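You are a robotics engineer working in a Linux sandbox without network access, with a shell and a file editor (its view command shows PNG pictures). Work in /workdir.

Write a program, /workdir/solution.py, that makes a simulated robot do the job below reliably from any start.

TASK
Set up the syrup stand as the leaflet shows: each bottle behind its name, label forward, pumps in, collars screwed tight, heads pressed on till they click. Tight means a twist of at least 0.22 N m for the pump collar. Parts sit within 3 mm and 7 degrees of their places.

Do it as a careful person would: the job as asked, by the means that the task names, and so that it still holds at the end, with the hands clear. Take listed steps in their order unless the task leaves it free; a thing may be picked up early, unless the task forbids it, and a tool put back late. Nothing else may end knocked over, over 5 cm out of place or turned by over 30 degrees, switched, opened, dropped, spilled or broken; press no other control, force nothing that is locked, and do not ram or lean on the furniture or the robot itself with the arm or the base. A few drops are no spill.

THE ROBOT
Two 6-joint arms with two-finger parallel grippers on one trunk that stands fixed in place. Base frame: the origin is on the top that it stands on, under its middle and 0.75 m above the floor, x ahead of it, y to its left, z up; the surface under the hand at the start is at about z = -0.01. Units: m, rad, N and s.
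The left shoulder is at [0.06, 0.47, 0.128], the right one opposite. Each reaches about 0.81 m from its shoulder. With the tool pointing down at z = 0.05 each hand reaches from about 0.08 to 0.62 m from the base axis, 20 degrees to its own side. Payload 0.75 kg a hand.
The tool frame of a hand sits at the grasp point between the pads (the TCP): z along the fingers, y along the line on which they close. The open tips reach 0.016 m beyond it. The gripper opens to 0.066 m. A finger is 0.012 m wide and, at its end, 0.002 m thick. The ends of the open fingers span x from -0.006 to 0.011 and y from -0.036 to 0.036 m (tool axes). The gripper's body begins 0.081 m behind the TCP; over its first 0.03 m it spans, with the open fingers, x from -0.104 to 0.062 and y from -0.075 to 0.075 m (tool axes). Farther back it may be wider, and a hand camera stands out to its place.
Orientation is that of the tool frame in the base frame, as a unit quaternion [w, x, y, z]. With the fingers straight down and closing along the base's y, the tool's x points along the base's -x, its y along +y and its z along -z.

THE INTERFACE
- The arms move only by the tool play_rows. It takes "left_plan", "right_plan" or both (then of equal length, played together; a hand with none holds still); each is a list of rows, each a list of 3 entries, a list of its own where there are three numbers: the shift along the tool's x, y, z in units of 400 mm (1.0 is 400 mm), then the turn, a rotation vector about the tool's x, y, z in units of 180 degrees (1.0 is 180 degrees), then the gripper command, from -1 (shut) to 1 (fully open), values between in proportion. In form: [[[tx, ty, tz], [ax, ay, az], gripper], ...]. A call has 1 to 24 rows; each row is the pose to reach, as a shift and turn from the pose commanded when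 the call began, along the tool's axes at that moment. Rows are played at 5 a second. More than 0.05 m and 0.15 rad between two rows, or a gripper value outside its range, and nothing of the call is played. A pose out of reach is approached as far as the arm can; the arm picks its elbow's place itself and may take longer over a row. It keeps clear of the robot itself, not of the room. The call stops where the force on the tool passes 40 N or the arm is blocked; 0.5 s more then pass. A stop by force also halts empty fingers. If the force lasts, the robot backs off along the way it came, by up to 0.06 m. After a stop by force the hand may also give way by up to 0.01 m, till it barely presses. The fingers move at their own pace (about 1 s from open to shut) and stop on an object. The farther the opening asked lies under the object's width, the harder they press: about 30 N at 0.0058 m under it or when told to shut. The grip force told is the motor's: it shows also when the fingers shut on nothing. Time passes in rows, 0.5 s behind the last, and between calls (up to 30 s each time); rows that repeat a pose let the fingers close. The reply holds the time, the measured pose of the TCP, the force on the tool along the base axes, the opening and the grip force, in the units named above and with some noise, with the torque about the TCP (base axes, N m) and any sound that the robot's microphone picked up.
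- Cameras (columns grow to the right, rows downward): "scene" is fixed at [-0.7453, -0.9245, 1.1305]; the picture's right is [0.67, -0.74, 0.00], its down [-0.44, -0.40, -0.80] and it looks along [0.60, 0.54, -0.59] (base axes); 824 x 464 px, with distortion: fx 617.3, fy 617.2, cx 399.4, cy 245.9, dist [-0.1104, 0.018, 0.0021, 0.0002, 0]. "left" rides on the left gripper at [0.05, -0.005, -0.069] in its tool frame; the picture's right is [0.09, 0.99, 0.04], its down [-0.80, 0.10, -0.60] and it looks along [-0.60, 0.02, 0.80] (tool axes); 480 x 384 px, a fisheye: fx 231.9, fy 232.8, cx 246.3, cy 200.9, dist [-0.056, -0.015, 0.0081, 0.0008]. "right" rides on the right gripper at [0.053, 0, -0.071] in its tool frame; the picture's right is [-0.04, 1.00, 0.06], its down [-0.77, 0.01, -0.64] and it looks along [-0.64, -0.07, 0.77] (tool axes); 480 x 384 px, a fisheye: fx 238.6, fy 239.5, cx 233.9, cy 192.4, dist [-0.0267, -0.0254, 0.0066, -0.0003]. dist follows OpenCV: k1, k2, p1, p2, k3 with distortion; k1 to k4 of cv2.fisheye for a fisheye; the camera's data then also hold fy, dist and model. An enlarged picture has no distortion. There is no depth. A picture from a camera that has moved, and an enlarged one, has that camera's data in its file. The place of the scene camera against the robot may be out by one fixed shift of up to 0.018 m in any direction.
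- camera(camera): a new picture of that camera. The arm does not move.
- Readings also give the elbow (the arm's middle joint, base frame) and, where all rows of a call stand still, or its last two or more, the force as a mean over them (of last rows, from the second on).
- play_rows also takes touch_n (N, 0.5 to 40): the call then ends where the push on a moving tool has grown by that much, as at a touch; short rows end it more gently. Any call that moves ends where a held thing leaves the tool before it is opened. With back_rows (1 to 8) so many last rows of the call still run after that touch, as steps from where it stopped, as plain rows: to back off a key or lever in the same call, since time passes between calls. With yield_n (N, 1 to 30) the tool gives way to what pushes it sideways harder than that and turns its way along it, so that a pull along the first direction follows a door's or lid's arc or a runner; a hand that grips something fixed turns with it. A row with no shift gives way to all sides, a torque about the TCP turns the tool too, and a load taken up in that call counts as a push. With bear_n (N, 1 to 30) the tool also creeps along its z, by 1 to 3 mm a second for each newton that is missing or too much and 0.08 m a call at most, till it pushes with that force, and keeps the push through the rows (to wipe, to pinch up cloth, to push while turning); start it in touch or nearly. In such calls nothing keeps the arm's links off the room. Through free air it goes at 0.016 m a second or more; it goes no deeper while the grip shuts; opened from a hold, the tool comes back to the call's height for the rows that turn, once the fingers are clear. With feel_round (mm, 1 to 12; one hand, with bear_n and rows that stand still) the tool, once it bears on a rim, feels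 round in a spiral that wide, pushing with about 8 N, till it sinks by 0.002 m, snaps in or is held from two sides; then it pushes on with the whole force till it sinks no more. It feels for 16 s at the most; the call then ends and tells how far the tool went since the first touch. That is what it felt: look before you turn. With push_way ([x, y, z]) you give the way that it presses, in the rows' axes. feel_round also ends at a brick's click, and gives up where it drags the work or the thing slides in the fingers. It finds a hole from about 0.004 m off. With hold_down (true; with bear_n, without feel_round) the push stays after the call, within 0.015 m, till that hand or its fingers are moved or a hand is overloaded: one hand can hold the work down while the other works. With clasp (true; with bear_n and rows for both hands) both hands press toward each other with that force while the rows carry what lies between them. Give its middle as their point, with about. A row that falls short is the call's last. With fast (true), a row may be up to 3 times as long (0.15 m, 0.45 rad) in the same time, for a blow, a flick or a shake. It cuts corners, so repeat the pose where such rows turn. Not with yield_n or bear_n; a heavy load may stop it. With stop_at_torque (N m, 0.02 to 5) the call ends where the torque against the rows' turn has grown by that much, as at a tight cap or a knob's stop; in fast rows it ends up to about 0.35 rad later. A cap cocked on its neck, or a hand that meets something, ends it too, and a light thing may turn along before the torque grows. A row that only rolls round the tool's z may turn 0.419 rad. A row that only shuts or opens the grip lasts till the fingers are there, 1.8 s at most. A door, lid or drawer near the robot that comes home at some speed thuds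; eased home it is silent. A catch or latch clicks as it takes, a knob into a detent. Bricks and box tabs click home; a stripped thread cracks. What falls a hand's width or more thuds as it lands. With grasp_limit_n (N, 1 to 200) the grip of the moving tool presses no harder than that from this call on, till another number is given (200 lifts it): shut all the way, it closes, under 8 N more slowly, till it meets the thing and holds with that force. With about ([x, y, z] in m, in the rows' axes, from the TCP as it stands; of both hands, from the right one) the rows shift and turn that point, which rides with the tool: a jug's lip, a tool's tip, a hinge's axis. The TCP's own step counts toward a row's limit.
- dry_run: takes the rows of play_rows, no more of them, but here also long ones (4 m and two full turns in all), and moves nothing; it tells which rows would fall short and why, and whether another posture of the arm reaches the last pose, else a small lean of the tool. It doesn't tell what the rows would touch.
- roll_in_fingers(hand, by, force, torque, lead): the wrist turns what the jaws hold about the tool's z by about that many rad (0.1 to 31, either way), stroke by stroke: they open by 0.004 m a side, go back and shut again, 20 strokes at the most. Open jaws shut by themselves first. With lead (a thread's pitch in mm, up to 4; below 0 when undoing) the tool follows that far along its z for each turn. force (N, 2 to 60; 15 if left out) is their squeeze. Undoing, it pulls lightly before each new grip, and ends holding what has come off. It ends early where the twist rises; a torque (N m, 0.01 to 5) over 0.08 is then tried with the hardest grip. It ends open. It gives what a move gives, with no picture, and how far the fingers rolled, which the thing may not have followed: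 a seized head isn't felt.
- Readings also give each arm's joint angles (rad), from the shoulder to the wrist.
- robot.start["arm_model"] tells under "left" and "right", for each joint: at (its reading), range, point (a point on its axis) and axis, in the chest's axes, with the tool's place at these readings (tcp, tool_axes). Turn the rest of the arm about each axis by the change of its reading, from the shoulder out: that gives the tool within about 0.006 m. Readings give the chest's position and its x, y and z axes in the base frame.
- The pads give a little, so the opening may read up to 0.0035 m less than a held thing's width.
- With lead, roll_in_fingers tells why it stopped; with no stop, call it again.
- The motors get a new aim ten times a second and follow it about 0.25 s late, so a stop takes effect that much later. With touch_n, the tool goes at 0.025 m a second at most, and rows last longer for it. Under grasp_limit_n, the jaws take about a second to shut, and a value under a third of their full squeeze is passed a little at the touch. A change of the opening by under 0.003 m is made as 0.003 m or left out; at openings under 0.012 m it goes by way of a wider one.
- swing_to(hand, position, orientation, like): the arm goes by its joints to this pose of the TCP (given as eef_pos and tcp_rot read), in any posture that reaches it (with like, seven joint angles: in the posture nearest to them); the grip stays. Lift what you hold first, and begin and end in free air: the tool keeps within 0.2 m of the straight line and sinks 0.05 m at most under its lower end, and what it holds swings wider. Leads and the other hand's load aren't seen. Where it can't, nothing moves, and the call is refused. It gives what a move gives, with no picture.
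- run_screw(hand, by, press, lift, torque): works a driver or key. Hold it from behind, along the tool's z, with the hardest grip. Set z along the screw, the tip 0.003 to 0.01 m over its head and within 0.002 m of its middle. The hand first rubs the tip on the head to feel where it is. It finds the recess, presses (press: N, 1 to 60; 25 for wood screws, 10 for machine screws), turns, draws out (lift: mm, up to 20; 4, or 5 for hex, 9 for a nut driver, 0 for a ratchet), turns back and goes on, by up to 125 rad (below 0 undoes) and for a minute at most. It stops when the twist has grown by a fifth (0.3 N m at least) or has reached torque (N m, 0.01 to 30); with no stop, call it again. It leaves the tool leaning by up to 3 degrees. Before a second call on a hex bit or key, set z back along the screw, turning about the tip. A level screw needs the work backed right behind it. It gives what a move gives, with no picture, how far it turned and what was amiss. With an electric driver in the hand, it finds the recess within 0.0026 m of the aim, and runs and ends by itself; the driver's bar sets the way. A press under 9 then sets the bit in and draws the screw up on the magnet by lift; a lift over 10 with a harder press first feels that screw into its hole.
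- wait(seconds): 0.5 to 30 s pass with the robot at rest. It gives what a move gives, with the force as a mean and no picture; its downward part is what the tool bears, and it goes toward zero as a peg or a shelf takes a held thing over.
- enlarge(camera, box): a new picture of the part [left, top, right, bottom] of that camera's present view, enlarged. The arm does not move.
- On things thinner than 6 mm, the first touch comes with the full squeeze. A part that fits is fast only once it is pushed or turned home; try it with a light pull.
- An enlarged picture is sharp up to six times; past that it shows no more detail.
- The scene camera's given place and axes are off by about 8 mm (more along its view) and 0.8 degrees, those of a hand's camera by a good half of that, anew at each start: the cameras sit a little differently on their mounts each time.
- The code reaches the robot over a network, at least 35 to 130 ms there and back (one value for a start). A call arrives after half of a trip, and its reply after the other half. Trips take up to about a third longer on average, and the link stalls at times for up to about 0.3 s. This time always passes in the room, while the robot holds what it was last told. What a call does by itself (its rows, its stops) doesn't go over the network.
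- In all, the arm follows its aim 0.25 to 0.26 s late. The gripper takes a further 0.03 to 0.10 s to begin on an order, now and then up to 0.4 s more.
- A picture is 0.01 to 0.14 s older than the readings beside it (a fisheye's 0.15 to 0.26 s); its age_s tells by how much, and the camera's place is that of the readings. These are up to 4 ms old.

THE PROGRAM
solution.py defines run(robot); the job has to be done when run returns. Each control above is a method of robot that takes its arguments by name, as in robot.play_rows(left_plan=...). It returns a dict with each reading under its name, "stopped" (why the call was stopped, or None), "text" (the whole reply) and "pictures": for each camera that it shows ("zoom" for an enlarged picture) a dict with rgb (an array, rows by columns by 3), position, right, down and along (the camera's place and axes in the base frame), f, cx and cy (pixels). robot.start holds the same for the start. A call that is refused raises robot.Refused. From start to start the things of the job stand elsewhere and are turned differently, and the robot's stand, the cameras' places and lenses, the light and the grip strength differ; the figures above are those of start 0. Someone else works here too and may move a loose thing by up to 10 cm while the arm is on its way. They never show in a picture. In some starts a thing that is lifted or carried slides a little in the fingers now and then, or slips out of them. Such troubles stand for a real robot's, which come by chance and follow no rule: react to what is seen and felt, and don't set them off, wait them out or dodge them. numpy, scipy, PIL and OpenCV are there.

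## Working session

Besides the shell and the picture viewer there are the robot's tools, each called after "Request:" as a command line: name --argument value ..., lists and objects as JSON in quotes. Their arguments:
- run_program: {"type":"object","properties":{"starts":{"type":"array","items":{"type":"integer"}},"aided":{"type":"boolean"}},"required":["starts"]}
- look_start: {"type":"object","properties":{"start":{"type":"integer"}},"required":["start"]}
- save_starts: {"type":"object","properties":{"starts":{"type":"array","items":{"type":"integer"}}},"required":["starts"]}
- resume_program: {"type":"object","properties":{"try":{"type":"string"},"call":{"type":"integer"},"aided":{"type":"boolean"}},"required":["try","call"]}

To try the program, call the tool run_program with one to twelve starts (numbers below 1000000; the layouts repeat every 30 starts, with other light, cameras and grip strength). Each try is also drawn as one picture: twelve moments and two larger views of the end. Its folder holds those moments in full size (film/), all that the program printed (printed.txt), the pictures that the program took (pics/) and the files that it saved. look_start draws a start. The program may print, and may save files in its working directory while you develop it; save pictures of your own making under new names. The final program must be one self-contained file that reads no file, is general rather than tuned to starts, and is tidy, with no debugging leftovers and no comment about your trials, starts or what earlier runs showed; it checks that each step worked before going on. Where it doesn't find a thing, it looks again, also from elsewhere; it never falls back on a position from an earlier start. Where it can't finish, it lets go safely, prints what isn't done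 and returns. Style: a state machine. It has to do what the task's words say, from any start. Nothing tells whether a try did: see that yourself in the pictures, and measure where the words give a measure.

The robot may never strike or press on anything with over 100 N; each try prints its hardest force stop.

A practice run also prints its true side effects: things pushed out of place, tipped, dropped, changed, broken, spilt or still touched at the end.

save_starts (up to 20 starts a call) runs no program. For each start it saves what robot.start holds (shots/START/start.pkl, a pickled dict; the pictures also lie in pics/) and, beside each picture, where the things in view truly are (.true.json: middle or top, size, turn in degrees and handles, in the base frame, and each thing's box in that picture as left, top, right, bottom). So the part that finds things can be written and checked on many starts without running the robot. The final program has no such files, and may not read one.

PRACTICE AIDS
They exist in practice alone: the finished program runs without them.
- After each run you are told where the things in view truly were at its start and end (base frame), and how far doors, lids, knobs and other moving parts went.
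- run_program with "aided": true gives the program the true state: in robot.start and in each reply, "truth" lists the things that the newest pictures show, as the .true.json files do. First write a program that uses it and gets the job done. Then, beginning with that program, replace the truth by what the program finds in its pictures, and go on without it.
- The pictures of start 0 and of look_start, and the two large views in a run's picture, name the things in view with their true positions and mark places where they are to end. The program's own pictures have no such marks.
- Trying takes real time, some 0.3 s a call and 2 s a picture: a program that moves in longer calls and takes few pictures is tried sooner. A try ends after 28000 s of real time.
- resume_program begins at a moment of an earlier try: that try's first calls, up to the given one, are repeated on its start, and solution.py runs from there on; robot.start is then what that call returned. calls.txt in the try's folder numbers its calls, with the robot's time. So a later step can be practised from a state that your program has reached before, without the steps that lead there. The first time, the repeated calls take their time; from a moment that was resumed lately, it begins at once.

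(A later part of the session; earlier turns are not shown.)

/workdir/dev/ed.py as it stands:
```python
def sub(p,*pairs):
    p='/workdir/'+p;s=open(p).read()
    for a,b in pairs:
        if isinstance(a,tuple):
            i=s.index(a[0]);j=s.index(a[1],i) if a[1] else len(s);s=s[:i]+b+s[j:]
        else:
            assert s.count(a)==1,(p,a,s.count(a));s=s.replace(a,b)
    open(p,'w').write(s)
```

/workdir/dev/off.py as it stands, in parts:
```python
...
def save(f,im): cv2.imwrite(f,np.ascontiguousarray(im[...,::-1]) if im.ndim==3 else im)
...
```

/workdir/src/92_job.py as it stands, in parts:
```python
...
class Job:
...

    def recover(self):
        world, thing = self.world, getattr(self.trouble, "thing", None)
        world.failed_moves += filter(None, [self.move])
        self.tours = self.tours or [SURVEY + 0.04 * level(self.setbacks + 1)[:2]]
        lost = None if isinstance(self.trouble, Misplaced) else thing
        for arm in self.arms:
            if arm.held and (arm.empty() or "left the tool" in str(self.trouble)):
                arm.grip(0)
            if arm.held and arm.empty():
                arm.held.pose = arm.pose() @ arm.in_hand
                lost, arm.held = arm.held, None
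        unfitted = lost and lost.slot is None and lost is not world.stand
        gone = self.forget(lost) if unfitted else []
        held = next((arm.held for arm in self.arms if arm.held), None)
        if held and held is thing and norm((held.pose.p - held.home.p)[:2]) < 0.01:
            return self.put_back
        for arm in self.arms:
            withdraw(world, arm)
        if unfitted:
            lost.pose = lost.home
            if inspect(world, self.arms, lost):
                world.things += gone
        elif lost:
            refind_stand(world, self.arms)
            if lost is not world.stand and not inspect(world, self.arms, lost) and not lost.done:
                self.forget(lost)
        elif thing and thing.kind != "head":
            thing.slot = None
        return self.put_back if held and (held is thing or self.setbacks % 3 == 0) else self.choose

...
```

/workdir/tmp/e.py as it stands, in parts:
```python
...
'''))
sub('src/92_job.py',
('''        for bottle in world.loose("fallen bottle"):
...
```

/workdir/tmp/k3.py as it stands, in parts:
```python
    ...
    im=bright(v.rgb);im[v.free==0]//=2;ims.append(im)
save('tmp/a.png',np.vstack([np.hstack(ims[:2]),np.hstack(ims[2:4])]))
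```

Request:
run_program --starts '[135,137,138,139,111,112,114,110,113,116,118,119]'

```text
start 135: the program ran to its end; ended at 1313 s after 791 calls; force stops 0; side effects: none; picture: runs/038_start135/film.png
truly, at the start (base frame, m): vanilla syrup bottle middle [0.286, 0.268, 0.056], turned 66.0 degrees; syrup pump middle [0.216, -0.253, 0.082], turned -27.0 degrees; cherry syrup bottle middle [0.395, 0.342, 0.056], turned -107.0 degrees; syrup pump middle [0.267, -0.236, 0.082], turned -131.0 degrees; mint syrup bottle middle [0.365, 0.213, 0.056], turned -106.0 degrees; syrup pump middle [0.318, -0.219, 0.082], turned -94.0 degrees; pump collar middle [0.218, 0.076, 0.005], turned 67.0 degrees; pump head middle [0.42, -0.13, 0.007], turned -81.0 degrees; pump collar middle [0.298, -0.046, 0.005], turned -64.0 degrees; pump head middle [0.231, -0.144, 0.007], turned 20.0 degrees; pump collar middle [0.3, 0.085, 0.005], turned -73.0 degrees; pump head middle [0.263, 0.139, 0.007], turned 16.0 degrees; pump holder middle [0.267, -0.236, 0.055], turned 18.0 degrees; syrup stand middle [0.396, 0.04, 0.012], turned -86.0 degrees; syrup stand leaflet middle [0.609, -0.015, 0.129], turned -82.0 degrees; wooden hopper lid middle [0.291, 0.455, 0.007], turned -82.0 degrees
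truly, at the end (base frame, m): vanilla syrup bottle middle [0.398, 0.121, 0.066], turned -87.0 degrees; syrup pump middle [0.404, 0.041, 0.094], turned 3.0 degrees; cherry syrup bottle middle [0.404, 0.041, 0.066], turned -88.0 degrees; syrup pump middle [0.41, -0.04, 0.094], turned -121.0 degrees; mint syrup bottle middle [0.41, -0.04, 0.066], turned -87.0 degrees; syrup pump middle [0.398, 0.121, 0.094], turned 161.0 degrees; pump collar middle [0.398, 0.121, 0.122], turned -129.0 degrees; pump head middle [0.39, 0.04, 0.169], turned -85.0 degrees; pump collar middle [0.404, 0.041, 0.122], turned 119.0 degrees; pump head middle [0.395, -0.042, 0.169], turned -86.0 degrees; pump collar middle [0.41, -0.04, 0.122], turned 143.0 degrees; pump head middle [0.383, 0.12, 0.169], turned -86.0 degrees; copper grounds spout middle [0.243, 0.521, 0.015], turned -129.0 degrees; wooden hopper lid middle [0.291, 0.455, 0.007], turned -82.0 degrees; pump holder middle [0.266, -0.235, 0.055], turned 18.0 degrees; finger guard middle [0.38, 0.469, 0.01], turned -138.0 degrees
The syrup stand is set up.

start 137: the program ran to its end; ended at 1225 s after 731 calls; force stops 0; side effects: none; picture: runs/038_start137/film.png
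truly, at the start (base frame, m): vanilla syrup bottle middle [0.455, 0.284, 0.053], turned -57.0 degrees; syrup pump middle [0.375, -0.312, 0.079], turned -45.0 degrees; cherry syrup bottle middle [0.329, 0.191, 0.053], turned -94.0 degrees; syrup pump middle [0.427, -0.315, 0.079], turned 61.0 degrees; mint syrup bottle middle [0.413, 0.204, 0.053], turned -97.0 degrees; syrup pump middle [0.48, -0.319, 0.079], turned 4.0 degrees; pump collar middle [0.186, 0.031, 0.003], turned -95.0 degrees; pump head middle [0.279, -0.058, 0.005], turned -101.0 degrees; pump collar middle [0.295, 0.122, 0.003], turned -104.0 degrees; pump head middle [0.228, -0.122, 0.005], turned -84.0 degrees; pump collar middle [0.221, -0.182, 0.003], turned -97.0 degrees; pump head middle [0.298, 0.055, 0.005], turned 0.0 degrees; pump holder middle [0.427, -0.315, 0.052], turned -4.0 degrees; syrup stand middle [0.398, -0.004, 0.01], turned -90.0 degrees; syrup stand leaflet middle [0.576, 0.029, 0.127], turned -91.0 degrees; wooden hopper lid middle [0.313, 0.422, 0.005], turned -103.0 degrees
truly, at the end (base frame, m): vanilla syrup bottle middle [0.406, 0.075, 0.063], turned -92.0 degrees; syrup pump middle [0.405, -0.003, 0.091], turned 21.0 degrees; cherry syrup bottle middle [0.405, -0.003, 0.063], turned -91.0 degrees; syrup pump middle [0.407, -0.082, 0.091], turned 79.0 degrees; mint syrup bottle middle [0.407, -0.082, 0.063], turned -92.0 degrees; syrup pump middle [0.405, 0.075, 0.091], turned -72.0 degrees; pump collar middle [0.406, 0.075, 0.118], turned -161.0 degrees; pump head middle [0.391, 0.075, 0.164], turned -88.0 degrees; pump collar middle [0.405, -0.003, 0.118], turned -167.0 degrees; pump head middle [0.392, -0.082, 0.164], turned -89.0 degrees; pump collar middle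 [0.407, -0.082, 0.118], turned -82.0 degrees; pump head middle [0.391, -0.003, 0.164], turned -90.0 degrees; timer knob middle [0.247, 0.452, 0.003], turned -60.0 degrees; wooden hopper lid middle [0.313, 0.422, 0.005], turned -103.0 degrees; copper grounds spout middle [0.222, 0.533, 0.013], turned -55.0 degrees; rubber bellows middle [0.352, 0.522, 0.012], turned -108.0 degrees
The syrup stand is set up.

start 138: the program ran to its end; ended at 1111 s after 652 calls; force stops 0; side effects: none; picture: runs/038_start138/film.png
truly, at the start (base frame, m): vanilla syrup bottle middle [0.16, 0.012, 0.049], turned -105.0 degrees; syrup pump middle [0.486, -0.428, 0.075], turned 58.0 degrees; cherry syrup bottle middle [0.359, 0.033, 0.049], turned -64.0 degrees; syrup pump middle [0.537, -0.437, 0.075], turned 179.0 degrees; mint syrup bottle middle [0.25, 0.154, 0.049], turned -48.0 degrees; syrup pump middle [0.589, -0.445, 0.075], turned -52.0 degrees; pump collar middle [0.212, -0.162, -0.001], turned -70.0 degrees; pump head middle [0.243, -0.249, 0.002], turned -20.0 degrees; pump collar middle [0.318, -0.095, -0.001], turned -103.0 degrees; pump head middle [0.301, -0.15, 0.002], turned -96.0 degrees; pump collar middle [0.334, -0.206, -0.001], turned 157.0 degrees; pump head middle [0.321, -0.367, 0.002], turned -69.0 degrees; coffee grinder base middle [0.318, 0.561, 0.065], turned -112.0 degrees; bean hopper middle [0.388, 0.404, 0.017], turned -86.0 degrees; rubber bellows middle [0.265, 0.387, 0.01], turned -82.0 degrees; pump holder middle [0.537, -0.437, 0.048], turned -9.0 degrees
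truly, at the end (base frame, m): vanilla syrup bottle middle [0.412, -0.057, 0.059], turned -81.0 degrees; syrup pump middle [0.412, -0.057, 0.086], turned 32.0 degrees; cherry syrup bottle middle [0.427, -0.134, 0.059], turned -81.0 degrees; syrup pump middle [0.427, -0.134, 0.086], turned 168.0 degrees; mint syrup bottle middle [0.443, -0.209, 0.059], turned -81.0 degrees; syrup pump middle [0.442, -0.21, 0.086], turned -92.0 degrees; pump collar middle [0.412, -0.057, 0.114], turned 76.0 degrees; pump head middle [0.413, -0.136, 0.159], turned -79.0 degrees; pump collar middle [0.443, -0.209, 0.114], turned 16.0 degrees; pump head middle [0.398, -0.06, 0.159], turned -78.0 degrees; pump collar middle [0.427, -0.134, 0.114], turned -131.0 degrees; pump head middle [0.429, -0.213, 0.16], turned -78.0 degrees; rubber bellows middle [0.265, 0.387, 0.01], turned -82.0 degrees; copper grounds spout middle [0.18, 0.37, 0.009], turned -50.0 degrees; coffee grinder base middle [0.318, 0.561, 0.065], turned -112.0 degrees; bean hopper middle [0.388, 0.404, 0.017], turned -86.0 degrees
The syrup stand is set up.

start 139: the program ran to its end; ended at 1170 s after 713 calls; force stops 0; side effects: none; picture: runs/038_start139/film.png
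truly, at the start (base frame, m): vanilla syrup bottle middle [0.357, 0.309, 0.048], turned -161.0 degrees; syrup pump middle [0.361, -0.247, 0.073], turned -17.0 degrees; cherry syrup bottle middle [0.284, 0.223, 0.048], turned -79.0 degrees; syrup pump middle [0.41, -0.266, 0.073], turned 173.0 degrees; mint syrup bottle middle [0.459, 0.215, 0.048], turned -91.0 degrees; syrup pump middle [0.458, -0.285, 0.073], turned -175.0 degrees; pump collar middle [0.327, 0.131, -0.002], turned -85.0 degrees; pump head middle [0.312, 0.008, 0.0], turned -100.0 degrees; pump collar middle [0.288, 0.07, -0.002], turned -81.0 degrees; pump head middle [0.232, -0.083, 0.0], turned -106.0 degrees; pump collar middle [0.28, -0.036, -0.002], turned -85.0 degrees; pump head middle [0.226, -0.183, 0.0], turned -95.0 degrees; pump holder middle [0.41, -0.266, 0.047], turned -21.0 degrees; syrup stand middle [0.411, -0.017, 0.005], turned -94.0 degrees; wooden hopper lid middle [0.347, 0.421, 0.0], turned -49.0 degrees; syrup stand leaflet middle [0.624, -0.014, 0.123], turned -89.0 degrees
truly, at the end (base frame, m): vanilla syrup bottle middle [0.425, 0.06, 0.057], turned -96.0 degrees; syrup pump middle [0.425, 0.06, 0.085], turned 101.0 degrees; cherry syrup bottle middle [0.42, -0.017, 0.057], turned -95.0 degrees; syrup pump middle [0.42, -0.017, 0.085], turned -128.0 degrees; mint syrup bottle middle [0.414, -0.094, 0.057], turned -96.0 degrees; syrup pump middle [0.414, -0.094, 0.085], turned -146.0 degrees; pump collar middle [0.414, -0.094, 0.112], turned -85.0 degrees; pump head middle [0.406, -0.016, 0.157], turned -93.0 degrees; pump collar middle [0.425, 0.06, 0.112], turned -102.0 degrees; pump head middle [0.411, 0.061, 0.157], turned -94.0 degrees; pump collar middle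 [0.42, -0.017, 0.112], turned 7.0 degrees; pump head middle [0.4, -0.093, 0.157], turned -94.0 degrees; timer knob middle [0.219, 0.471, 0.0], turned -70.0 degrees; copper grounds spout middle [0.216, 0.536, 0.011], turned -51.0 degrees; wooden hopper lid middle [0.347, 0.421, 0.0], turned -49.0 degrees; rubber bellows middle [0.356, 0.533, 0.009], turned -92.0 degrees
The syrup stand is set up.

start 111: the program ran to its end; ended at 1355 s after 761 calls; force stops 0; side effects: none; picture: runs/038_start111/film.png
truly, at the start (base frame, m): vanilla syrup bottle middle [0.452, 0.139, 0.056], turned -162.0 degrees; syrup pump middle [0.247, -0.4, 0.082], turned 24.0 degrees; cherry syrup bottle middle [0.318, 0.24, 0.056], turned -77.0 degrees; syrup pump middle [0.294, -0.375, 0.082], turned 117.0 degrees; mint syrup bottle middle [0.2, 0.09, 0.056], turned -81.0 degrees; syrup pump middle [0.34, -0.351, 0.082], turned -95.0 degrees; pump collar middle [0.364, 0.076, 0.006], turned -72.0 degrees; pump head middle [0.267, -0.136, 0.008], turned -85.0 degrees; pump collar middle [0.258, -0.004, 0.006], turned -92.0 degrees; pump head middle [0.18, -0.142, 0.008], turned -85.0 degrees; pump collar middle [0.259, -0.067, 0.006], turned 159.0 degrees; pump head middle [0.301, -0.207, 0.008], turned -129.0 degrees; pump holder middle [0.294, -0.375, 0.055], turned 28.0 degrees; syrup stand middle [0.396, -0.092, 0.013], turned -89.0 degrees; syrup stand leaflet middle [0.57, -0.164, 0.13], turned -89.0 degrees; wooden hopper lid middle [0.322, 0.321, 0.008], turned -115.0 degrees
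truly, at the end (base frame, m): vanilla syrup bottle middle [0.403, -0.013, 0.066], turned -90.0 degrees; syrup pump middle [0.403, -0.013, 0.094], turned 42.0 degrees; cherry syrup bottle middle [0.404, -0.092, 0.066], turned -91.0 degrees; syrup pump middle [0.404, -0.092, 0.094], turned 101.0 degrees; mint syrup bottle middle [0.405, -0.171, 0.066], turned -92.0 degrees; syrup pump middle [0.405, -0.171, 0.094], turned -171.0 degrees; pump collar middle [0.405, -0.171, 0.122], turned 102.0 degrees; pump head middle [0.391, -0.171, 0.168], turned -89.0 degrees; pump collar middle [0.404, -0.092, 0.122], turned 158.0 degrees; pump head middle [0.39, -0.092, 0.168], turned -89.0 degrees; pump collar middle [0.403, -0.013, 0.122], turned 20.0 degrees; pump head middle [0.389, -0.013, 0.168], turned -89.0 degrees; pump holder middle [0.294, -0.375, 0.055], turned 28.0 degrees; copper grounds spout middle [0.208, 0.508, 0.018], turned -59.0 degrees; rubber bellows middle [0.319, 0.457, 0.014], turned -89.0 degrees; timer knob middle [0.273, 0.371, 0.007], turned -123.0 degrees
The syrup stand is set up.

start 112: the program ran to its end; ended at 1269 s after 727 calls; force stops 0; side effects: none; picture: runs/038_start112/film.png
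truly, at the start (base frame, m): vanilla syrup bottle middle [0.294, 0.2, 0.048], turned -102.0 degrees; syrup pump middle [0.247, -0.352, 0.073], turned 54.0 degrees; cherry syrup bottle middle [0.428, 0.138, 0.048], turned -134.0 degrees; syrup pump middle [0.293, -0.373, 0.073], turned -114.0 degrees; mint syrup bottle middle [0.122, 0.039, 0.048], turned -115.0 degrees; syrup pump middle [0.34, -0.394, 0.073], turned -179.0 degrees; pump collar middle [0.357, 0.073, 0.0], turned -98.0 degrees; pump head middle [0.28, -0.084, 0.002], turned 34.0 degrees; pump collar middle [0.268, -0.011, 0.0], turned -99.0 degrees; pump head middle [0.26, -0.151, 0.002], turned -63.0 degrees; pump collar middle [0.218, -0.086, 0.0], turned -54.0 degrees; pump head middle [0.143, -0.237, 0.002], turned -116.0 degrees; syrup stand middle [0.373, -0.092, 0.006], turned -94.0 degrees; syrup stand leaflet middle [0.591, -0.085, 0.124], turned -93.0 degrees; pump holder middle [0.293, -0.373, 0.047], turned -24.0 degrees; wooden hopper lid middle [0.341, 0.328, 0.002], turned -54.0 degrees
truly, at the end (base frame, m): vanilla syrup bottle middle [0.386, -0.016, 0.057], turned -96.0 degrees; cherry syrup bottle middle [0.382, -0.093, 0.057], turned -96.0 degrees; syrup pump middle [0.382, -0.093, 0.084], turned -94.0 degrees; mint syrup bottle middle [0.376, -0.168, 0.057], turned -95.0 degrees; syrup pump middle [0.376, -0.169, 0.084], turned 157.0 degrees; pump collar middle [0.386, -0.016, 0.111], turned -96.0 degrees; pump head middle [0.368, -0.092, 0.155], turned -94.0 degrees; pump collar middle [0.382, -0.093, 0.111], turned 108.0 degrees; pump head middle [0.362, -0.168, 0.155], turned -94.0 degrees; pump collar middle [0.376, -0.168, 0.111], turned 154.0 degrees; pump head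 middle [0.372, -0.015, 0.155], turned -95.0 degrees; pump holder middle [0.293, -0.373, 0.047], turned -24.0 degrees; copper grounds spout middle [0.247, 0.456, 0.011], turned -123.0 degrees; timer knob middle [0.194, 0.386, 0.0], turned -40.0 degrees; rubber bellows middle [0.386, 0.47, 0.008], turned -85.0 degrees; wooden hopper lid middle [0.341, 0.328, 0.002], turned -54.0 degrees
The syrup stand is set up.

start 114: the program ran to its end; ended at 1195 s after 729 calls; force stops 0; side effects: none; picture: runs/038_start114/film.png
truly, at the start (base frame, m): vanilla syrup bottle middle [0.182, 0.01, 0.051], turned -76.0 degrees; syrup pump middle [0.286, -0.348, 0.077], turned 150.0 degrees; cherry syrup bottle middle [0.403, 0.164, 0.051], turned -105.0 degrees; syrup pump middle [0.334, -0.367, 0.077], turned 112.0 degrees; mint syrup bottle middle [0.21, 0.271, 0.051], turned -48.0 degrees; syrup pump middle [0.382, -0.387, 0.077], turned 146.0 degrees; pump collar middle [0.325, -0.232, 0.001], turned -127.0 degrees; pump head middle [0.213, -0.065, 0.003], turned -99.0 degrees; pump collar middle [0.28, 0.06, 0.001], turned -117.0 degrees; pump head middle [0.223, -0.155, 0.003], turned -65.0 degrees; pump collar middle [0.274, 0.006, 0.001], turned -5.0 degrees; pump head middle [0.324, 0.156, 0.003], turned 175.0 degrees; pump holder middle [0.334, -0.367, 0.05], turned -22.0 degrees; bean hopper middle [0.39, 0.483, 0.017], turned -91.0 degrees; rubber bellows middle [0.306, 0.513, 0.011], turned -134.0 degrees; copper grounds spout middle [0.28, 0.446, 0.012], turned -120.0 degrees
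truly, at the end (base frame, m): vanilla syrup bottle middle [0.388, 0.004, 0.061], turned -94.0 degrees; syrup pump middle [0.388, 0.004, 0.088], turned -146.0 degrees; cherry syrup bottle middle [0.384, -0.074, 0.061], turned -95.0 degrees; syrup pump middle [0.384, -0.074, 0.088], turned 130.0 degrees; mint syrup bottle middle [0.381, -0.151, 0.061], turned -95.0 degrees; syrup pump middle [0.381, -0.152, 0.088], turned 120.0 degrees; pump collar middle [0.388, 0.004, 0.116], turned -63.0 degrees; pump head middle [0.366, -0.151, 0.161], turned -93.0 degrees; pump collar middle [0.381, -0.151, 0.116], turned -98.0 degrees; pump head middle [0.37, -0.073, 0.161], turned -93.0 degrees; pump collar middle [0.384, -0.074, 0.116], turned 43.0 degrees; pump head middle [0.374, 0.005, 0.161], turned -93.0 degrees; pump holder middle [0.334, -0.367, 0.05], turned -22.0 degrees; copper grounds spout middle [0.28, 0.446, 0.012], turned -120.0 degrees; timer knob middle [0.23, 0.377, 0.002], turned -75.0 degrees; rubber bellows middle [0.306, 0.513, 0.011], turned -134.0 degrees
The syrup stand is set up.

start 110: the program ran to its end; ended at 1323 s after 753 calls; force stops 0; side effects: none; picture: runs/038_start110/film.png
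truly, at the start (base frame, m): vanilla syrup bottle middle [0.313, 0.145, 0.052], turned -22.0 degrees; syrup pump middle [0.149, -0.303, 0.078], turned -66.0 degrees; cherry syrup bottle middle [0.211, 0.228, 0.052], turned -94.0 degrees; syrup pump middle [0.197, -0.328, 0.078], turned 7.0 degrees; mint syrup bottle middle [0.313, 0.224, 0.052], turned -98.0 degrees; syrup pump middle [0.245, -0.352, 0.078], turned 84.0 degrees; pump collar middle [0.161, 0.167, 0.001], turned 80.0 degrees; pump head middle [0.097, 0.094, 0.003], turned 3.0 degrees; pump collar middle [0.109, -0.057, 0.001], turned -100.0 degrees; pump head middle [0.174, -0.231, 0.003], turned -83.0 degrees; pump collar middle [0.163, 0.092, 0.001], turned -76.0 degrees; pump head middle [0.108, -0.165, 0.003], turned -148.0 degrees; syrup stand leaflet middle [0.485, 0.067, 0.125], turned -102.0 degrees; syrup stand middle [0.249, -0.033, 0.008], turned -96.0 degrees; pump holder middle [0.197, -0.328, 0.051], turned -27.0 degrees; finger guard middle [0.389, 0.389, 0.006], turned -145.0 degrees
truly, at the end (base frame, m): vanilla syrup bottle middle [0.267, 0.045, 0.062], turned -99.0 degrees; syrup pump middle [0.267, 0.046, 0.09], turned 0.0 degrees; cherry syrup bottle middle [0.259, -0.034, 0.062], turned -98.0 degrees; syrup pump middle [0.259, -0.034, 0.09], turned 26.0 degrees; mint syrup bottle middle [0.249, -0.113, 0.062], turned -96.0 degrees; syrup pump middle [0.25, -0.113, 0.09], turned 72.0 degrees; pump collar middle [0.249, -0.113, 0.118], turned -26.0 degrees; pump head middle [0.253, 0.047, 0.166], turned -94.0 degrees; pump collar middle [0.267, 0.045, 0.118], turned -167.0 degrees; pump head middle [0.235, -0.112, 0.165], turned -95.0 degrees; pump collar middle [0.259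, -0.034, 0.118], turned 161.0 degrees; pump head middle [0.244, -0.033, 0.165], turned -96.0 degrees; pump holder middle [0.197, -0.327, 0.051], turned -27.0 degrees; wooden hopper lid middle [0.293, 0.403, 0.002], turned -57.0 degrees; rubber bellows middle [0.314, 0.529, 0.008], turned -103.0 degrees; copper grounds spout middle [0.226, 0.577, 0.013], turned -106.0 degrees
The syrup stand is set up.

start 113: the program ran to its end; ended at 1251 s after 714 calls; force stops 0; side effects: none; picture: runs/038_start113/film.png
truly, at the start (base frame, m): vanilla syrup bottle middle [0.245, 0.226, 0.047], turned 35.0 degrees; syrup pump middle [0.253, -0.377, 0.073], turned -38.0 degrees; cherry syrup bottle middle [0.292, 0.133, 0.047], turned -96.0 degrees; syrup pump middle [0.303, -0.39, 0.073], turned 75.0 degrees; mint syrup bottle middle [0.401, 0.157, 0.047], turned -113.0 degrees; syrup pump middle [0.353, -0.403, 0.073], turned -69.0 degrees; pump collar middle [0.276, 0.043, -0.002], turned -106.0 degrees; pump head middle [0.173, -0.013, 0.0], turned -27.0 degrees; pump collar middle [0.249, 0.003, -0.002], turned -101.0 degrees; pump head middle [0.261, -0.14, 0.0], turned -101.0 degrees; pump collar middle [0.236, -0.068, -0.002], turned -28.0 degrees; pump head middle [0.289, -0.303, 0.0], turned -76.0 degrees; syrup stand middle [0.366, -0.087, 0.005], turned -97.0 degrees; syrup stand leaflet middle [0.531, -0.137, 0.123], turned -99.0 degrees; pump holder middle [0.303, -0.39, 0.046], turned -15.0 degrees; wooden hopper lid middle [0.376, 0.333, 0.0], turned -62.0 degrees
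truly, at the end (base frame, m): vanilla syrup bottle middle [0.383, -0.011, 0.057], turned -98.0 degrees; syrup pump middle [0.383, -0.011, 0.084], turned -3.0 degrees; cherry syrup bottle middle [0.373, -0.089, 0.057], turned -97.0 degrees; syrup pump middle [0.373, -0.089, 0.084], turned 67.0 degrees; mint syrup bottle middle [0.364, -0.165, 0.057], turned -98.0 degrees; syrup pump middle [0.364, -0.165, 0.084], turned -110.0 degrees; pump collar middle [0.373, -0.089, 0.111], turned -84.0 degrees; pump head middle [0.369, -0.009, 0.156], turned -97.0 degrees; pump collar middle [0.364, -0.165, 0.111], turned -103.0 degrees; pump head middle [0.359, -0.088, 0.156], turned -96.0 degrees; pump collar middle [0.383, -0.011, 0.111], turned 86.0 degrees; pump head middle [0.35, -0.163, 0.156], turned -97.0 degrees; pump holder middle [0.304, -0.39, 0.046], turned -15.0 degrees; rubber bellows middle [0.365, 0.438, 0.006], turned -107.0 degrees; timer knob middle [0.323, 0.377, -0.001], turned -122.0 degrees; wooden hopper lid middle [0.376, 0.333, 0.0], turned -62.0 degrees
The syrup stand is set up.

start 116: the program ran to its end; ended at 1194 s after 673 calls; force stops 0; side effects: none; picture: runs/038_start116/film.png
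truly, at the start (base frame, m): vanilla syrup bottle middle [0.362, 0.146, 0.056], turned 6.0 degrees; syrup pump middle [0.221, -0.326, 0.081], turned -18.0 degrees; cherry syrup bottle middle [0.404, 0.224, 0.056], turned -78.0 degrees; syrup pump middle [0.273, -0.33, 0.081], turned -40.0 degrees; mint syrup bottle middle [0.149, 0.137, 0.056], turned -51.0 degrees; syrup pump middle [0.325, -0.335, 0.081], turned 56.0 degrees; pump collar middle [0.187, 0.08, 0.006], turned -109.0 degrees; pump head middle [0.204, -0.073, 0.008], turned -119.0 degrees; pump collar middle [0.247, 0.069, 0.006], turned -129.0 degrees; pump head middle [0.209, -0.163, 0.008], turned 17.0 degrees; pump collar middle [0.243, -0.036, 0.006], turned -132.0 degrees; pump head middle [0.308, -0.238, 0.008], turned -103.0 degrees; pump holder middle [0.273, -0.33, 0.055], turned -5.0 degrees; syrup stand middle [0.357, -0.066, 0.013], turned -90.0 degrees; syrup stand leaflet middle [0.539, -0.16, 0.13], turned -94.0 degrees; wooden hopper lid middle [0.346, 0.372, 0.008], turned -75.0 degrees
truly, at the end (base frame, m): vanilla syrup bottle middle [0.366, 0.012, 0.065], turned -92.0 degrees; syrup pump middle [0.365, 0.012, 0.093], turned 15.0 degrees; cherry syrup bottle middle [0.365, -0.066, 0.065], turned -92.0 degrees; syrup pump middle [0.366, -0.066, 0.093], turned -36.0 degrees; mint syrup bottle middle [0.365, -0.143, 0.065], turned -91.0 degrees; syrup pump middle [0.365, -0.143, 0.093], turned 15.0 degrees; pump collar middle [0.366, 0.012, 0.12], turned 73.0 degrees; pump head middle [0.351, 0.012, 0.165], turned -90.0 degrees; pump collar middle [0.365, -0.143, 0.12], turned 39.0 degrees; pump head middle [0.351, -0.066, 0.166], turned -90.0 degrees; pump collar middle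 [0.365, -0.066, 0.12], turned 93.0 degrees; pump head middle [0.351, -0.143, 0.165], turned -90.0 degrees; pump holder middle [0.273, -0.33, 0.055], turned -5.0 degrees; copper grounds spout middle [0.239, 0.508, 0.017], turned -122.0 degrees; timer knob middle [0.226, 0.429, 0.007], turned -64.0 degrees; rubber bellows middle [0.337, 0.489, 0.016], turned -95.0 degrees
The syrup stand is set up.

start 118: the program ran to its end; ended at 1185 s after 694 calls; force stops 0; side effects: none; picture: runs/038_start118/film.png
truly, at the start (base frame, m): vanilla syrup bottle middle [0.264, 0.029, 0.057], turned -142.0 degrees; syrup pump middle [0.348, -0.446, 0.083], turned -98.0 degrees; cherry syrup bottle middle [0.403, 0.232, 0.057], turned -120.0 degrees; syrup pump middle [0.401, -0.437, 0.083], turned -18.0 degrees; mint syrup bottle middle [0.431, 0.054, 0.057], turned -97.0 degrees; syrup pump middle [0.454, -0.428, 0.083], turned 116.0 degrees; pump collar middle [0.248, -0.105, 0.005], turned -116.0 degrees; pump head middle [0.345, -0.236, 0.007], turned -68.0 degrees; pump collar middle [0.312, -0.061, 0.005], turned -72.0 degrees; pump head middle [0.402, -0.349, 0.007], turned -89.0 degrees; pump collar middle [0.265, -0.172, 0.005], turned -78.0 degrees; pump head middle [0.23, -0.356, 0.007], turned -53.0 degrees; coffee grinder base middle [0.355, 0.539, 0.077], turned -54.0 degrees; bean hopper middle [0.396, 0.413, 0.022], turned -129.0 degrees; pump holder middle [0.401, -0.437, 0.056], turned 10.0 degrees; rubber bellows middle [0.294, 0.379, 0.013], turned -83.0 degrees
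truly, at the end (base frame, m): vanilla syrup bottle middle [0.443, -0.078, 0.066], turned -86.0 degrees; syrup pump middle [0.443, -0.078, 0.095], turned -104.0 degrees; cherry syrup bottle middle [0.451, -0.159, 0.066], turned -85.0 degrees; syrup pump middle [0.451, -0.159, 0.095], turned -40.0 degrees; mint syrup bottle middle [0.457, -0.238, 0.066], turned -87.0 degrees; syrup pump middle [0.458, -0.238, 0.095], turned 50.0 degrees; pump collar middle [0.443, -0.078, 0.123], turned -175.0 degrees; pump head middle [0.428, -0.08, 0.17], turned -86.0 degrees; pump collar middle [0.457, -0.238, 0.123], turned 133.0 degrees; pump head middle [0.443, -0.239, 0.17], turned -85.0 degrees; pump collar middle [0.451, -0.159, 0.123], turned 165.0 degrees; pump head middle [0.436, -0.16, 0.17], turned -85.0 degrees; pump holder middle [0.401, -0.437, 0.056], turned 10.0 degrees; rubber bellows middle [0.294, 0.379, 0.013], turned -83.0 degrees; copper grounds spout middle [0.175, 0.358, 0.016], turned -78.0 degrees; timer knob middle [0.237, 0.327, 0.006], turned -48.0 degrees
The syrup stand is set up.

start 119: the program ran to its end; ended at 1187 s after 688 calls; force stops 0; side effects: none; picture: runs/038_start119/film.png
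truly, at the start (base frame, m): vanilla syrup bottle middle [0.416, 0.166, 0.055], turned -47.0 degrees; syrup pump middle [0.288, -0.338, 0.082], turned -123.0 degrees; cherry syrup bottle middle [0.184, 0.098, 0.055], turned 6.0 degrees; syrup pump middle [0.341, -0.351, 0.082], turned 155.0 degrees; mint syrup bottle middle [0.244, 0.253, 0.055], turned -65.0 degrees; syrup pump middle [0.393, -0.365, 0.082], turned 103.0 degrees; pump collar middle [0.265, 0.083, 0.003], turned -105.0 degrees; pump head middle [0.271, -0.082, 0.006], turned 59.0 degrees; pump collar middle [0.242, -0.162, 0.003], turned -108.0 degrees; pump head middle [0.231, -0.023, 0.006], turned -33.0 degrees; pump collar middle [0.22, -0.117, 0.003], turned -80.0 degrees; pump head middle [0.091, -0.107, 0.006], turned -137.0 degrees; syrup stand middle [0.377, -0.067, 0.011], turned -93.0 degrees; pump holder middle [0.341, -0.351, 0.054], turned -15.0 degrees; syrup stand leaflet middle [0.561, -0.116, 0.128], turned -89.0 degrees; wooden hopper lid middle [0.291, 0.372, 0.005], turned -108.0 degrees
truly, at the end (base frame, m): vanilla syrup bottle middle [0.389, 0.014, 0.065], turned -94.0 degrees; syrup pump middle [0.389, 0.014, 0.093], turned -81.0 degrees; cherry syrup bottle middle [0.386, -0.067, 0.065], turned -95.0 degrees; syrup pump middle [0.386, -0.068, 0.093], turned -167.0 degrees; mint syrup bottle middle [0.381, -0.149, 0.065], turned -95.0 degrees; syrup pump middle [0.381, -0.149, 0.093], turned 83.0 degrees; pump collar middle [0.389, 0.014, 0.122], turned 134.0 degrees; pump head middle [0.367, -0.148, 0.169], turned -95.0 degrees; pump collar middle [0.381, -0.149, 0.122], turned 101.0 degrees; pump head middle [0.374, 0.014, 0.169], turned -93.0 degrees; pump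 collar middle [0.386, -0.067, 0.122], turned 128.0 degrees; pump head middle [0.371, -0.066, 0.169], turned -95.0 degrees; pump holder middle [0.341, -0.351, 0.054], turned -15.0 degrees; copper grounds spout middle [0.196, 0.473, 0.016], turned -134.0 degrees; timer knob middle [0.208, 0.407, 0.005], turned -119.0 degrees; rubber bellows middle [0.289, 0.513, 0.013], turned -138.0 degrees
The syrup stand is set up.
```

```bash
cd /workdir && cp solution.py tmp/final_038.py && ls runs/038_start135 runs/038_start135/film; ls runs/038_start135/pics | tail -4; python3 -c "
from PIL import Image;import glob
for f in sorted(glob.glob('runs/038_start135/film/*'))+['runs/038_start135/film.png']: print(f,Image.open(f).size) if f.endswith(('png','jpg')) else 0"
```

```text
runs/038_start135:
calls.txt
film
film.png
pics
printed.txt
solution.py

runs/038_start135/film:
00_0s.png
01_45s.png
02_79s.png
03_154s.png
04_225s.png
05_324s.png
06_447s.png
07_617s.png
08_809s.png
09_997s.png
10_1168s.png
11_1313s.png
826_zoom.json
826_zoom.png
844_zoom.json
844_zoom.png
runs/038_start135/film/00_0s.png (640, 400)
runs/038_start135/film/01_45s.png (640, 400)
runs/038_start135/film/02_79s.png (640, 400)
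runs/038_start135/film/03_154s.png (640, 400)
runs/038_start135/film/04_225s.png (640, 400)
runs/038_start135/film/05_324s.png (640, 400)
runs/038_start135/film/06_447s.png (640, 400)
runs/038_start135/film/07_617s.png (640, 400)
runs/038_start135/film/08_809s.png (640, 400)
runs/038_start135/film/09_997s.png (640, 400)
runs/038_start135/film/10_1168s.png (640, 400)
runs/038_start135/film/11_1313s.png (640, 400)
runs/038_start135/film.png (1280, 1000)
```

View /workdir/runs/038_start110/film.png

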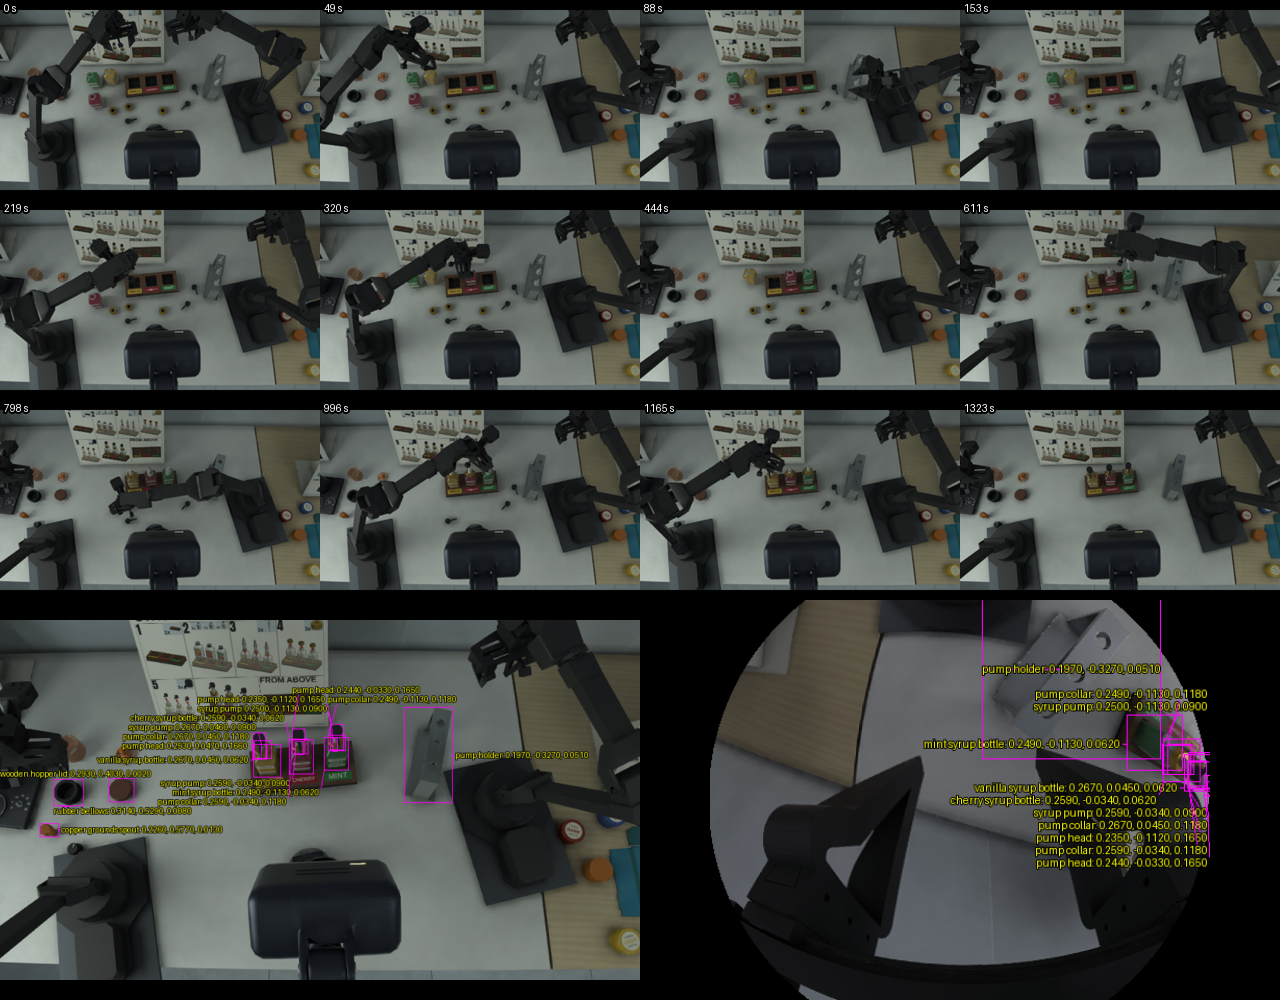

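```bash
cd /workdir && cat > tmp/ends.py <<'E'
import sys,glob,numpy as np,cv2
from PIL import Image
tiles=[]
for r in sorted(glob.glob(f'runs/{sys.argv[1]}_*')):
    im=np.array(Image.open(sorted(glob.glob(r+'/film/*.png'))[-1]).convert('RGB'))
    a=im.astype(float);g=cv2.GaussianBlur((a[...,1]-np.maximum(a[...,0],a[...,2])).clip(0),(0,0),6)
    g[:90]=0;g[260:]=0;g[:,:230]=0;g[:,470:]=0
    y,x=np.unravel_index(g.argmax(),g.shape)
    c=im[max(y-55,0):max(y-55,0)+90,x-100:x+40]
    c=cv2.resize(c,(420,270),interpolation=cv2.INTER_CUBIC);c=(c*(235/np.percentile(c,98))).clip(0,255).astype(np.uint8)
    cv2.putText(c,r.split('start')[1],(4,20),0,.7,(255,0,0),2);tiles.append(c)
while len(tiles)%3: tiles.append(0*tiles[0])
Image.fromarray(np.vstack([np.hstack(tiles[i:i+3]) for i in range(0,len(tiles),3)])).save('tmp/a.png')
E
python3 tmp/ends.py 038; head -c 1500 runs/038_start135/calls.txt; grep -c . runs/038_*/calls.txt; grep -i -c "snap" runs/038_*/calls.txt
```

```text
1 0.8 s swing_to
2 1.6 s swing_to
3 4.1 s play_rows
4 7.1 s play_rows
5 11.3 s play_rows
6 11.3 s camera
7 17.8 s play_rows
8 17.8 s enlarge
9 23.4 s play_rows
10 24.4 s play_rows
11 24.4 s enlarge
12 30.3 s play_rows
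13 31.5 s play_rows
14 31.5 s enlarge
15 34.4 s play_rows
16 34.4 s enlarge
17 39.2 s play_rows
18 39.2 s enlarge
19 44.9 s play_rows
20 45.9 s play_rows
21 45.9 s enlarge
22 51.5 s play_rows
23 56.8 s play_rows
24 58.2 s play_rows
25 58.2 s enlarge
26 62.0 s play_rows
27 62.0 s enlarge
28 64.9 s play_rows
29 65.0 s enlarge
30 67.9 s play_rows
31 68.0 s enlarge
32 70.9 s play_rows
33 70.9 s enlarge
34 73.8 s play_rows
35 73.9 s enlarge
36 79.4 s play_rows
37 80.8 s play_rows
38 84.2 s play_rows
39 84.2 s camera
40 90.7 s play_rows
41 90.8 s enlarge
42 93.9 s play_rows
43 94.0 s enlarge
44 98.5 s play_rows
45 98.6 s enlarge
46 102.6 s play_rows
47 102.7 s enlarge
48 106.6 s play_rows
49 106.7 s enlarge
50 109.6 s play_rows
51 109.7 s enlarge
52 115.3 s play_rows
53 120.7 s play_rows
54 124.5 s play_rows
55 124.6 s enlarge
56 127.1 s play_rows
57 127.1 s enlarge
58 129.9 s play_rows
59 130.0 s enlarge
60 132.6 s play_rows
61 132.7 s enlarge
62 135.4 s play_rows
63 135.5 s enlarge
64 138.3 s play_rows
65 138.3 s enlarge
66 144.0 s play_rows
67 147.3 s play_rows
68 151.5 s play_rows
69 151.5 s camera
70 153.5 s play_rows
71 153.6 s camera
72 155.6 s play_rows
73 155.6 s camera
74 157.4 s play_rows
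75 157.5 s camera
76 159.5 s play_rows
77 159.5 s camera
78 161.3 s pruns/038_start110/calls.txt:753
runs/038_start111/calls.txt:761
runs/038_start112/calls.txt:727
runs/038_start113/calls.txt:714
runs/038_start114/calls.txt:729
runs/038_start116/calls.txt:673
runs/038_start118/calls.txt:694
runs/038_start119/calls.txt:688
runs/038_start135/calls.txt:791
runs/038_start137/calls.txt:731
runs/038_start138/calls.txt:652
runs/038_start139/calls.txt:713
runs/038_start110/calls.txt:0
runs/038_start111/calls.txt:0
runs/038_start112/calls.txt:0
runs/038_start113/calls.txt:0
runs/038_start114/calls.txt:0
runs/038_start116/calls.txt:0
runs/038_start118/calls.txt:0
runs/038_start119/calls.txt:0
runs/038_start135/calls.txt:0
runs/038_start137/calls.txt:0
runs/038_start138/calls.txt:0
runs/038_start139/calls.txt:0
```

View /workdir/tmp/a.png

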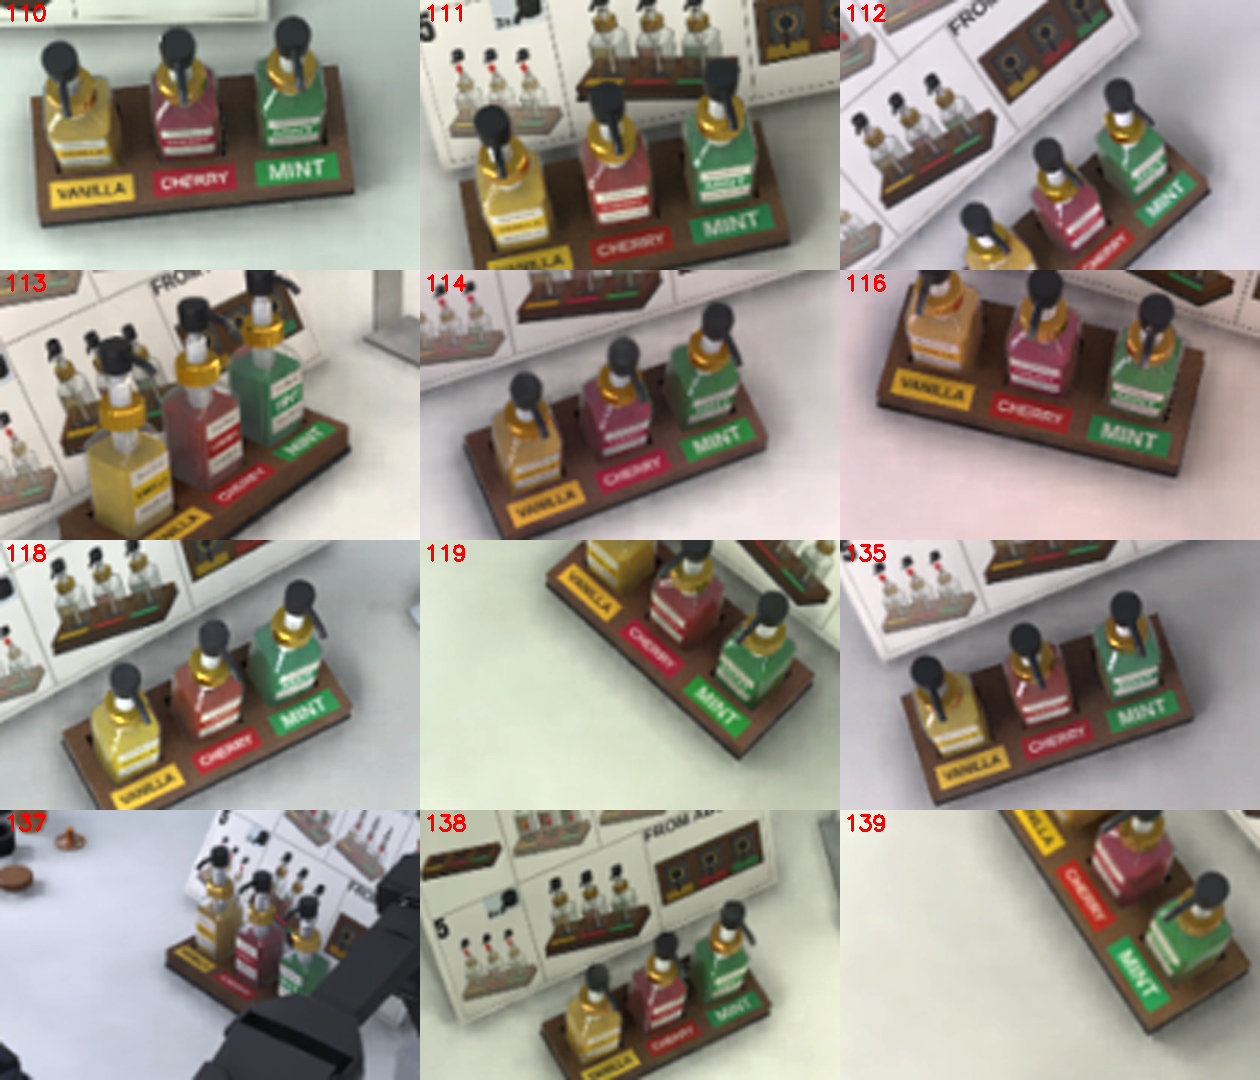

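```bash
cd /workdir && for r in runs/038_*; do echo -n "$r: "; awk '$4=="camera" && $2>230 {printf "%s(%ds) ", $1, $2}' $r/calls.txt; echo; done; ls runs/038_start135/pics | wc -l; ls runs/038_start135/pics | head -8; df -h /workdir | tail -1
```

```text
runs/038_start110: 536(973s) 
runs/038_start111: 
runs/038_start112: 
runs/038_start113: 
runs/038_start114: 
runs/038_start116: 
runs/038_start118: 
runs/038_start119: 
runs/038_start135: 
runs/038_start137: 447(770s) 
runs/038_start138: 
runs/038_start139: 
292
000_left.json
000_left.png
000_right.json
000_right.png
000_scene.json
000_scene.png
007_left.json
007_left.png
/dev/vda        252G  7.2G   74G   9% /
```

```bash
cd /workdir && cat > tmp/w1.py <<'E'
import sys,glob,numpy as np,cv2
from PIL import Image
rows=[]
for spec in sys.argv[1:]:
    r,n=spec.split(':');n=int(n)
    C=[l.split() for l in open(f'runs/{r}/calls.txt')];P=[int(c[0]) for c in C if c[3] in('camera','enlarge')]
    F=sorted(glob.glob(f'runs/{r}/pics/*.png'),key=lambda f:int(f.split('/')[-1].split('_')[0]))[-len(P):]
    i=min(range(len(P)),key=lambda k:abs(P[k]-n));t=[]
    for k in range(i-3,i+2):
        c=cv2.resize(np.array(Image.open(F[k]).convert('RGB')),(256,256));c=(c*(235/np.percentile(c,98))).clip(0,255).astype(np.uint8)
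        cv2.putText(c,f'{r[9:]} {P[k]}',(4,18),0,.55,(255,0,0),2);t.append(c)
    rows.append(np.hstack(t))
Image.fromarray(np.vstack(rows)).save('tmp/a.png')
E
python3 tmp/w1.py 038_start110:536 038_start137:447
```

```text
(no output)
```

View /workdir/tmp/a.png

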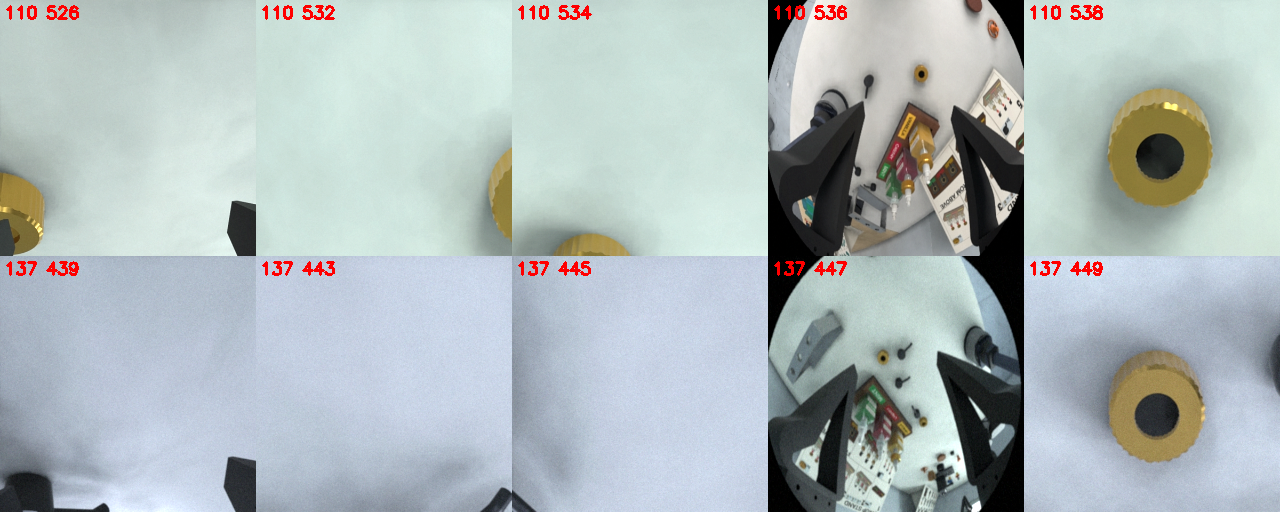

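```bash
cd /workdir && python3 - <<'E'
import sys; sys.path.insert(0,'dev')
from ed import sub
sub('src/92_job.py',
 ('''    def recover(self):
        world, thing''','''    def recover(self):
        print(f"Setback: {self.trouble}.")
        world, thing'''))
E
./mk && python3 dev/lint.py && diff tmp/final_038.py solution.py
```

```text
2239 solution.py
unused []
undefined []
2167a2168
>         print(f"Setback: {self.trouble}.")
```

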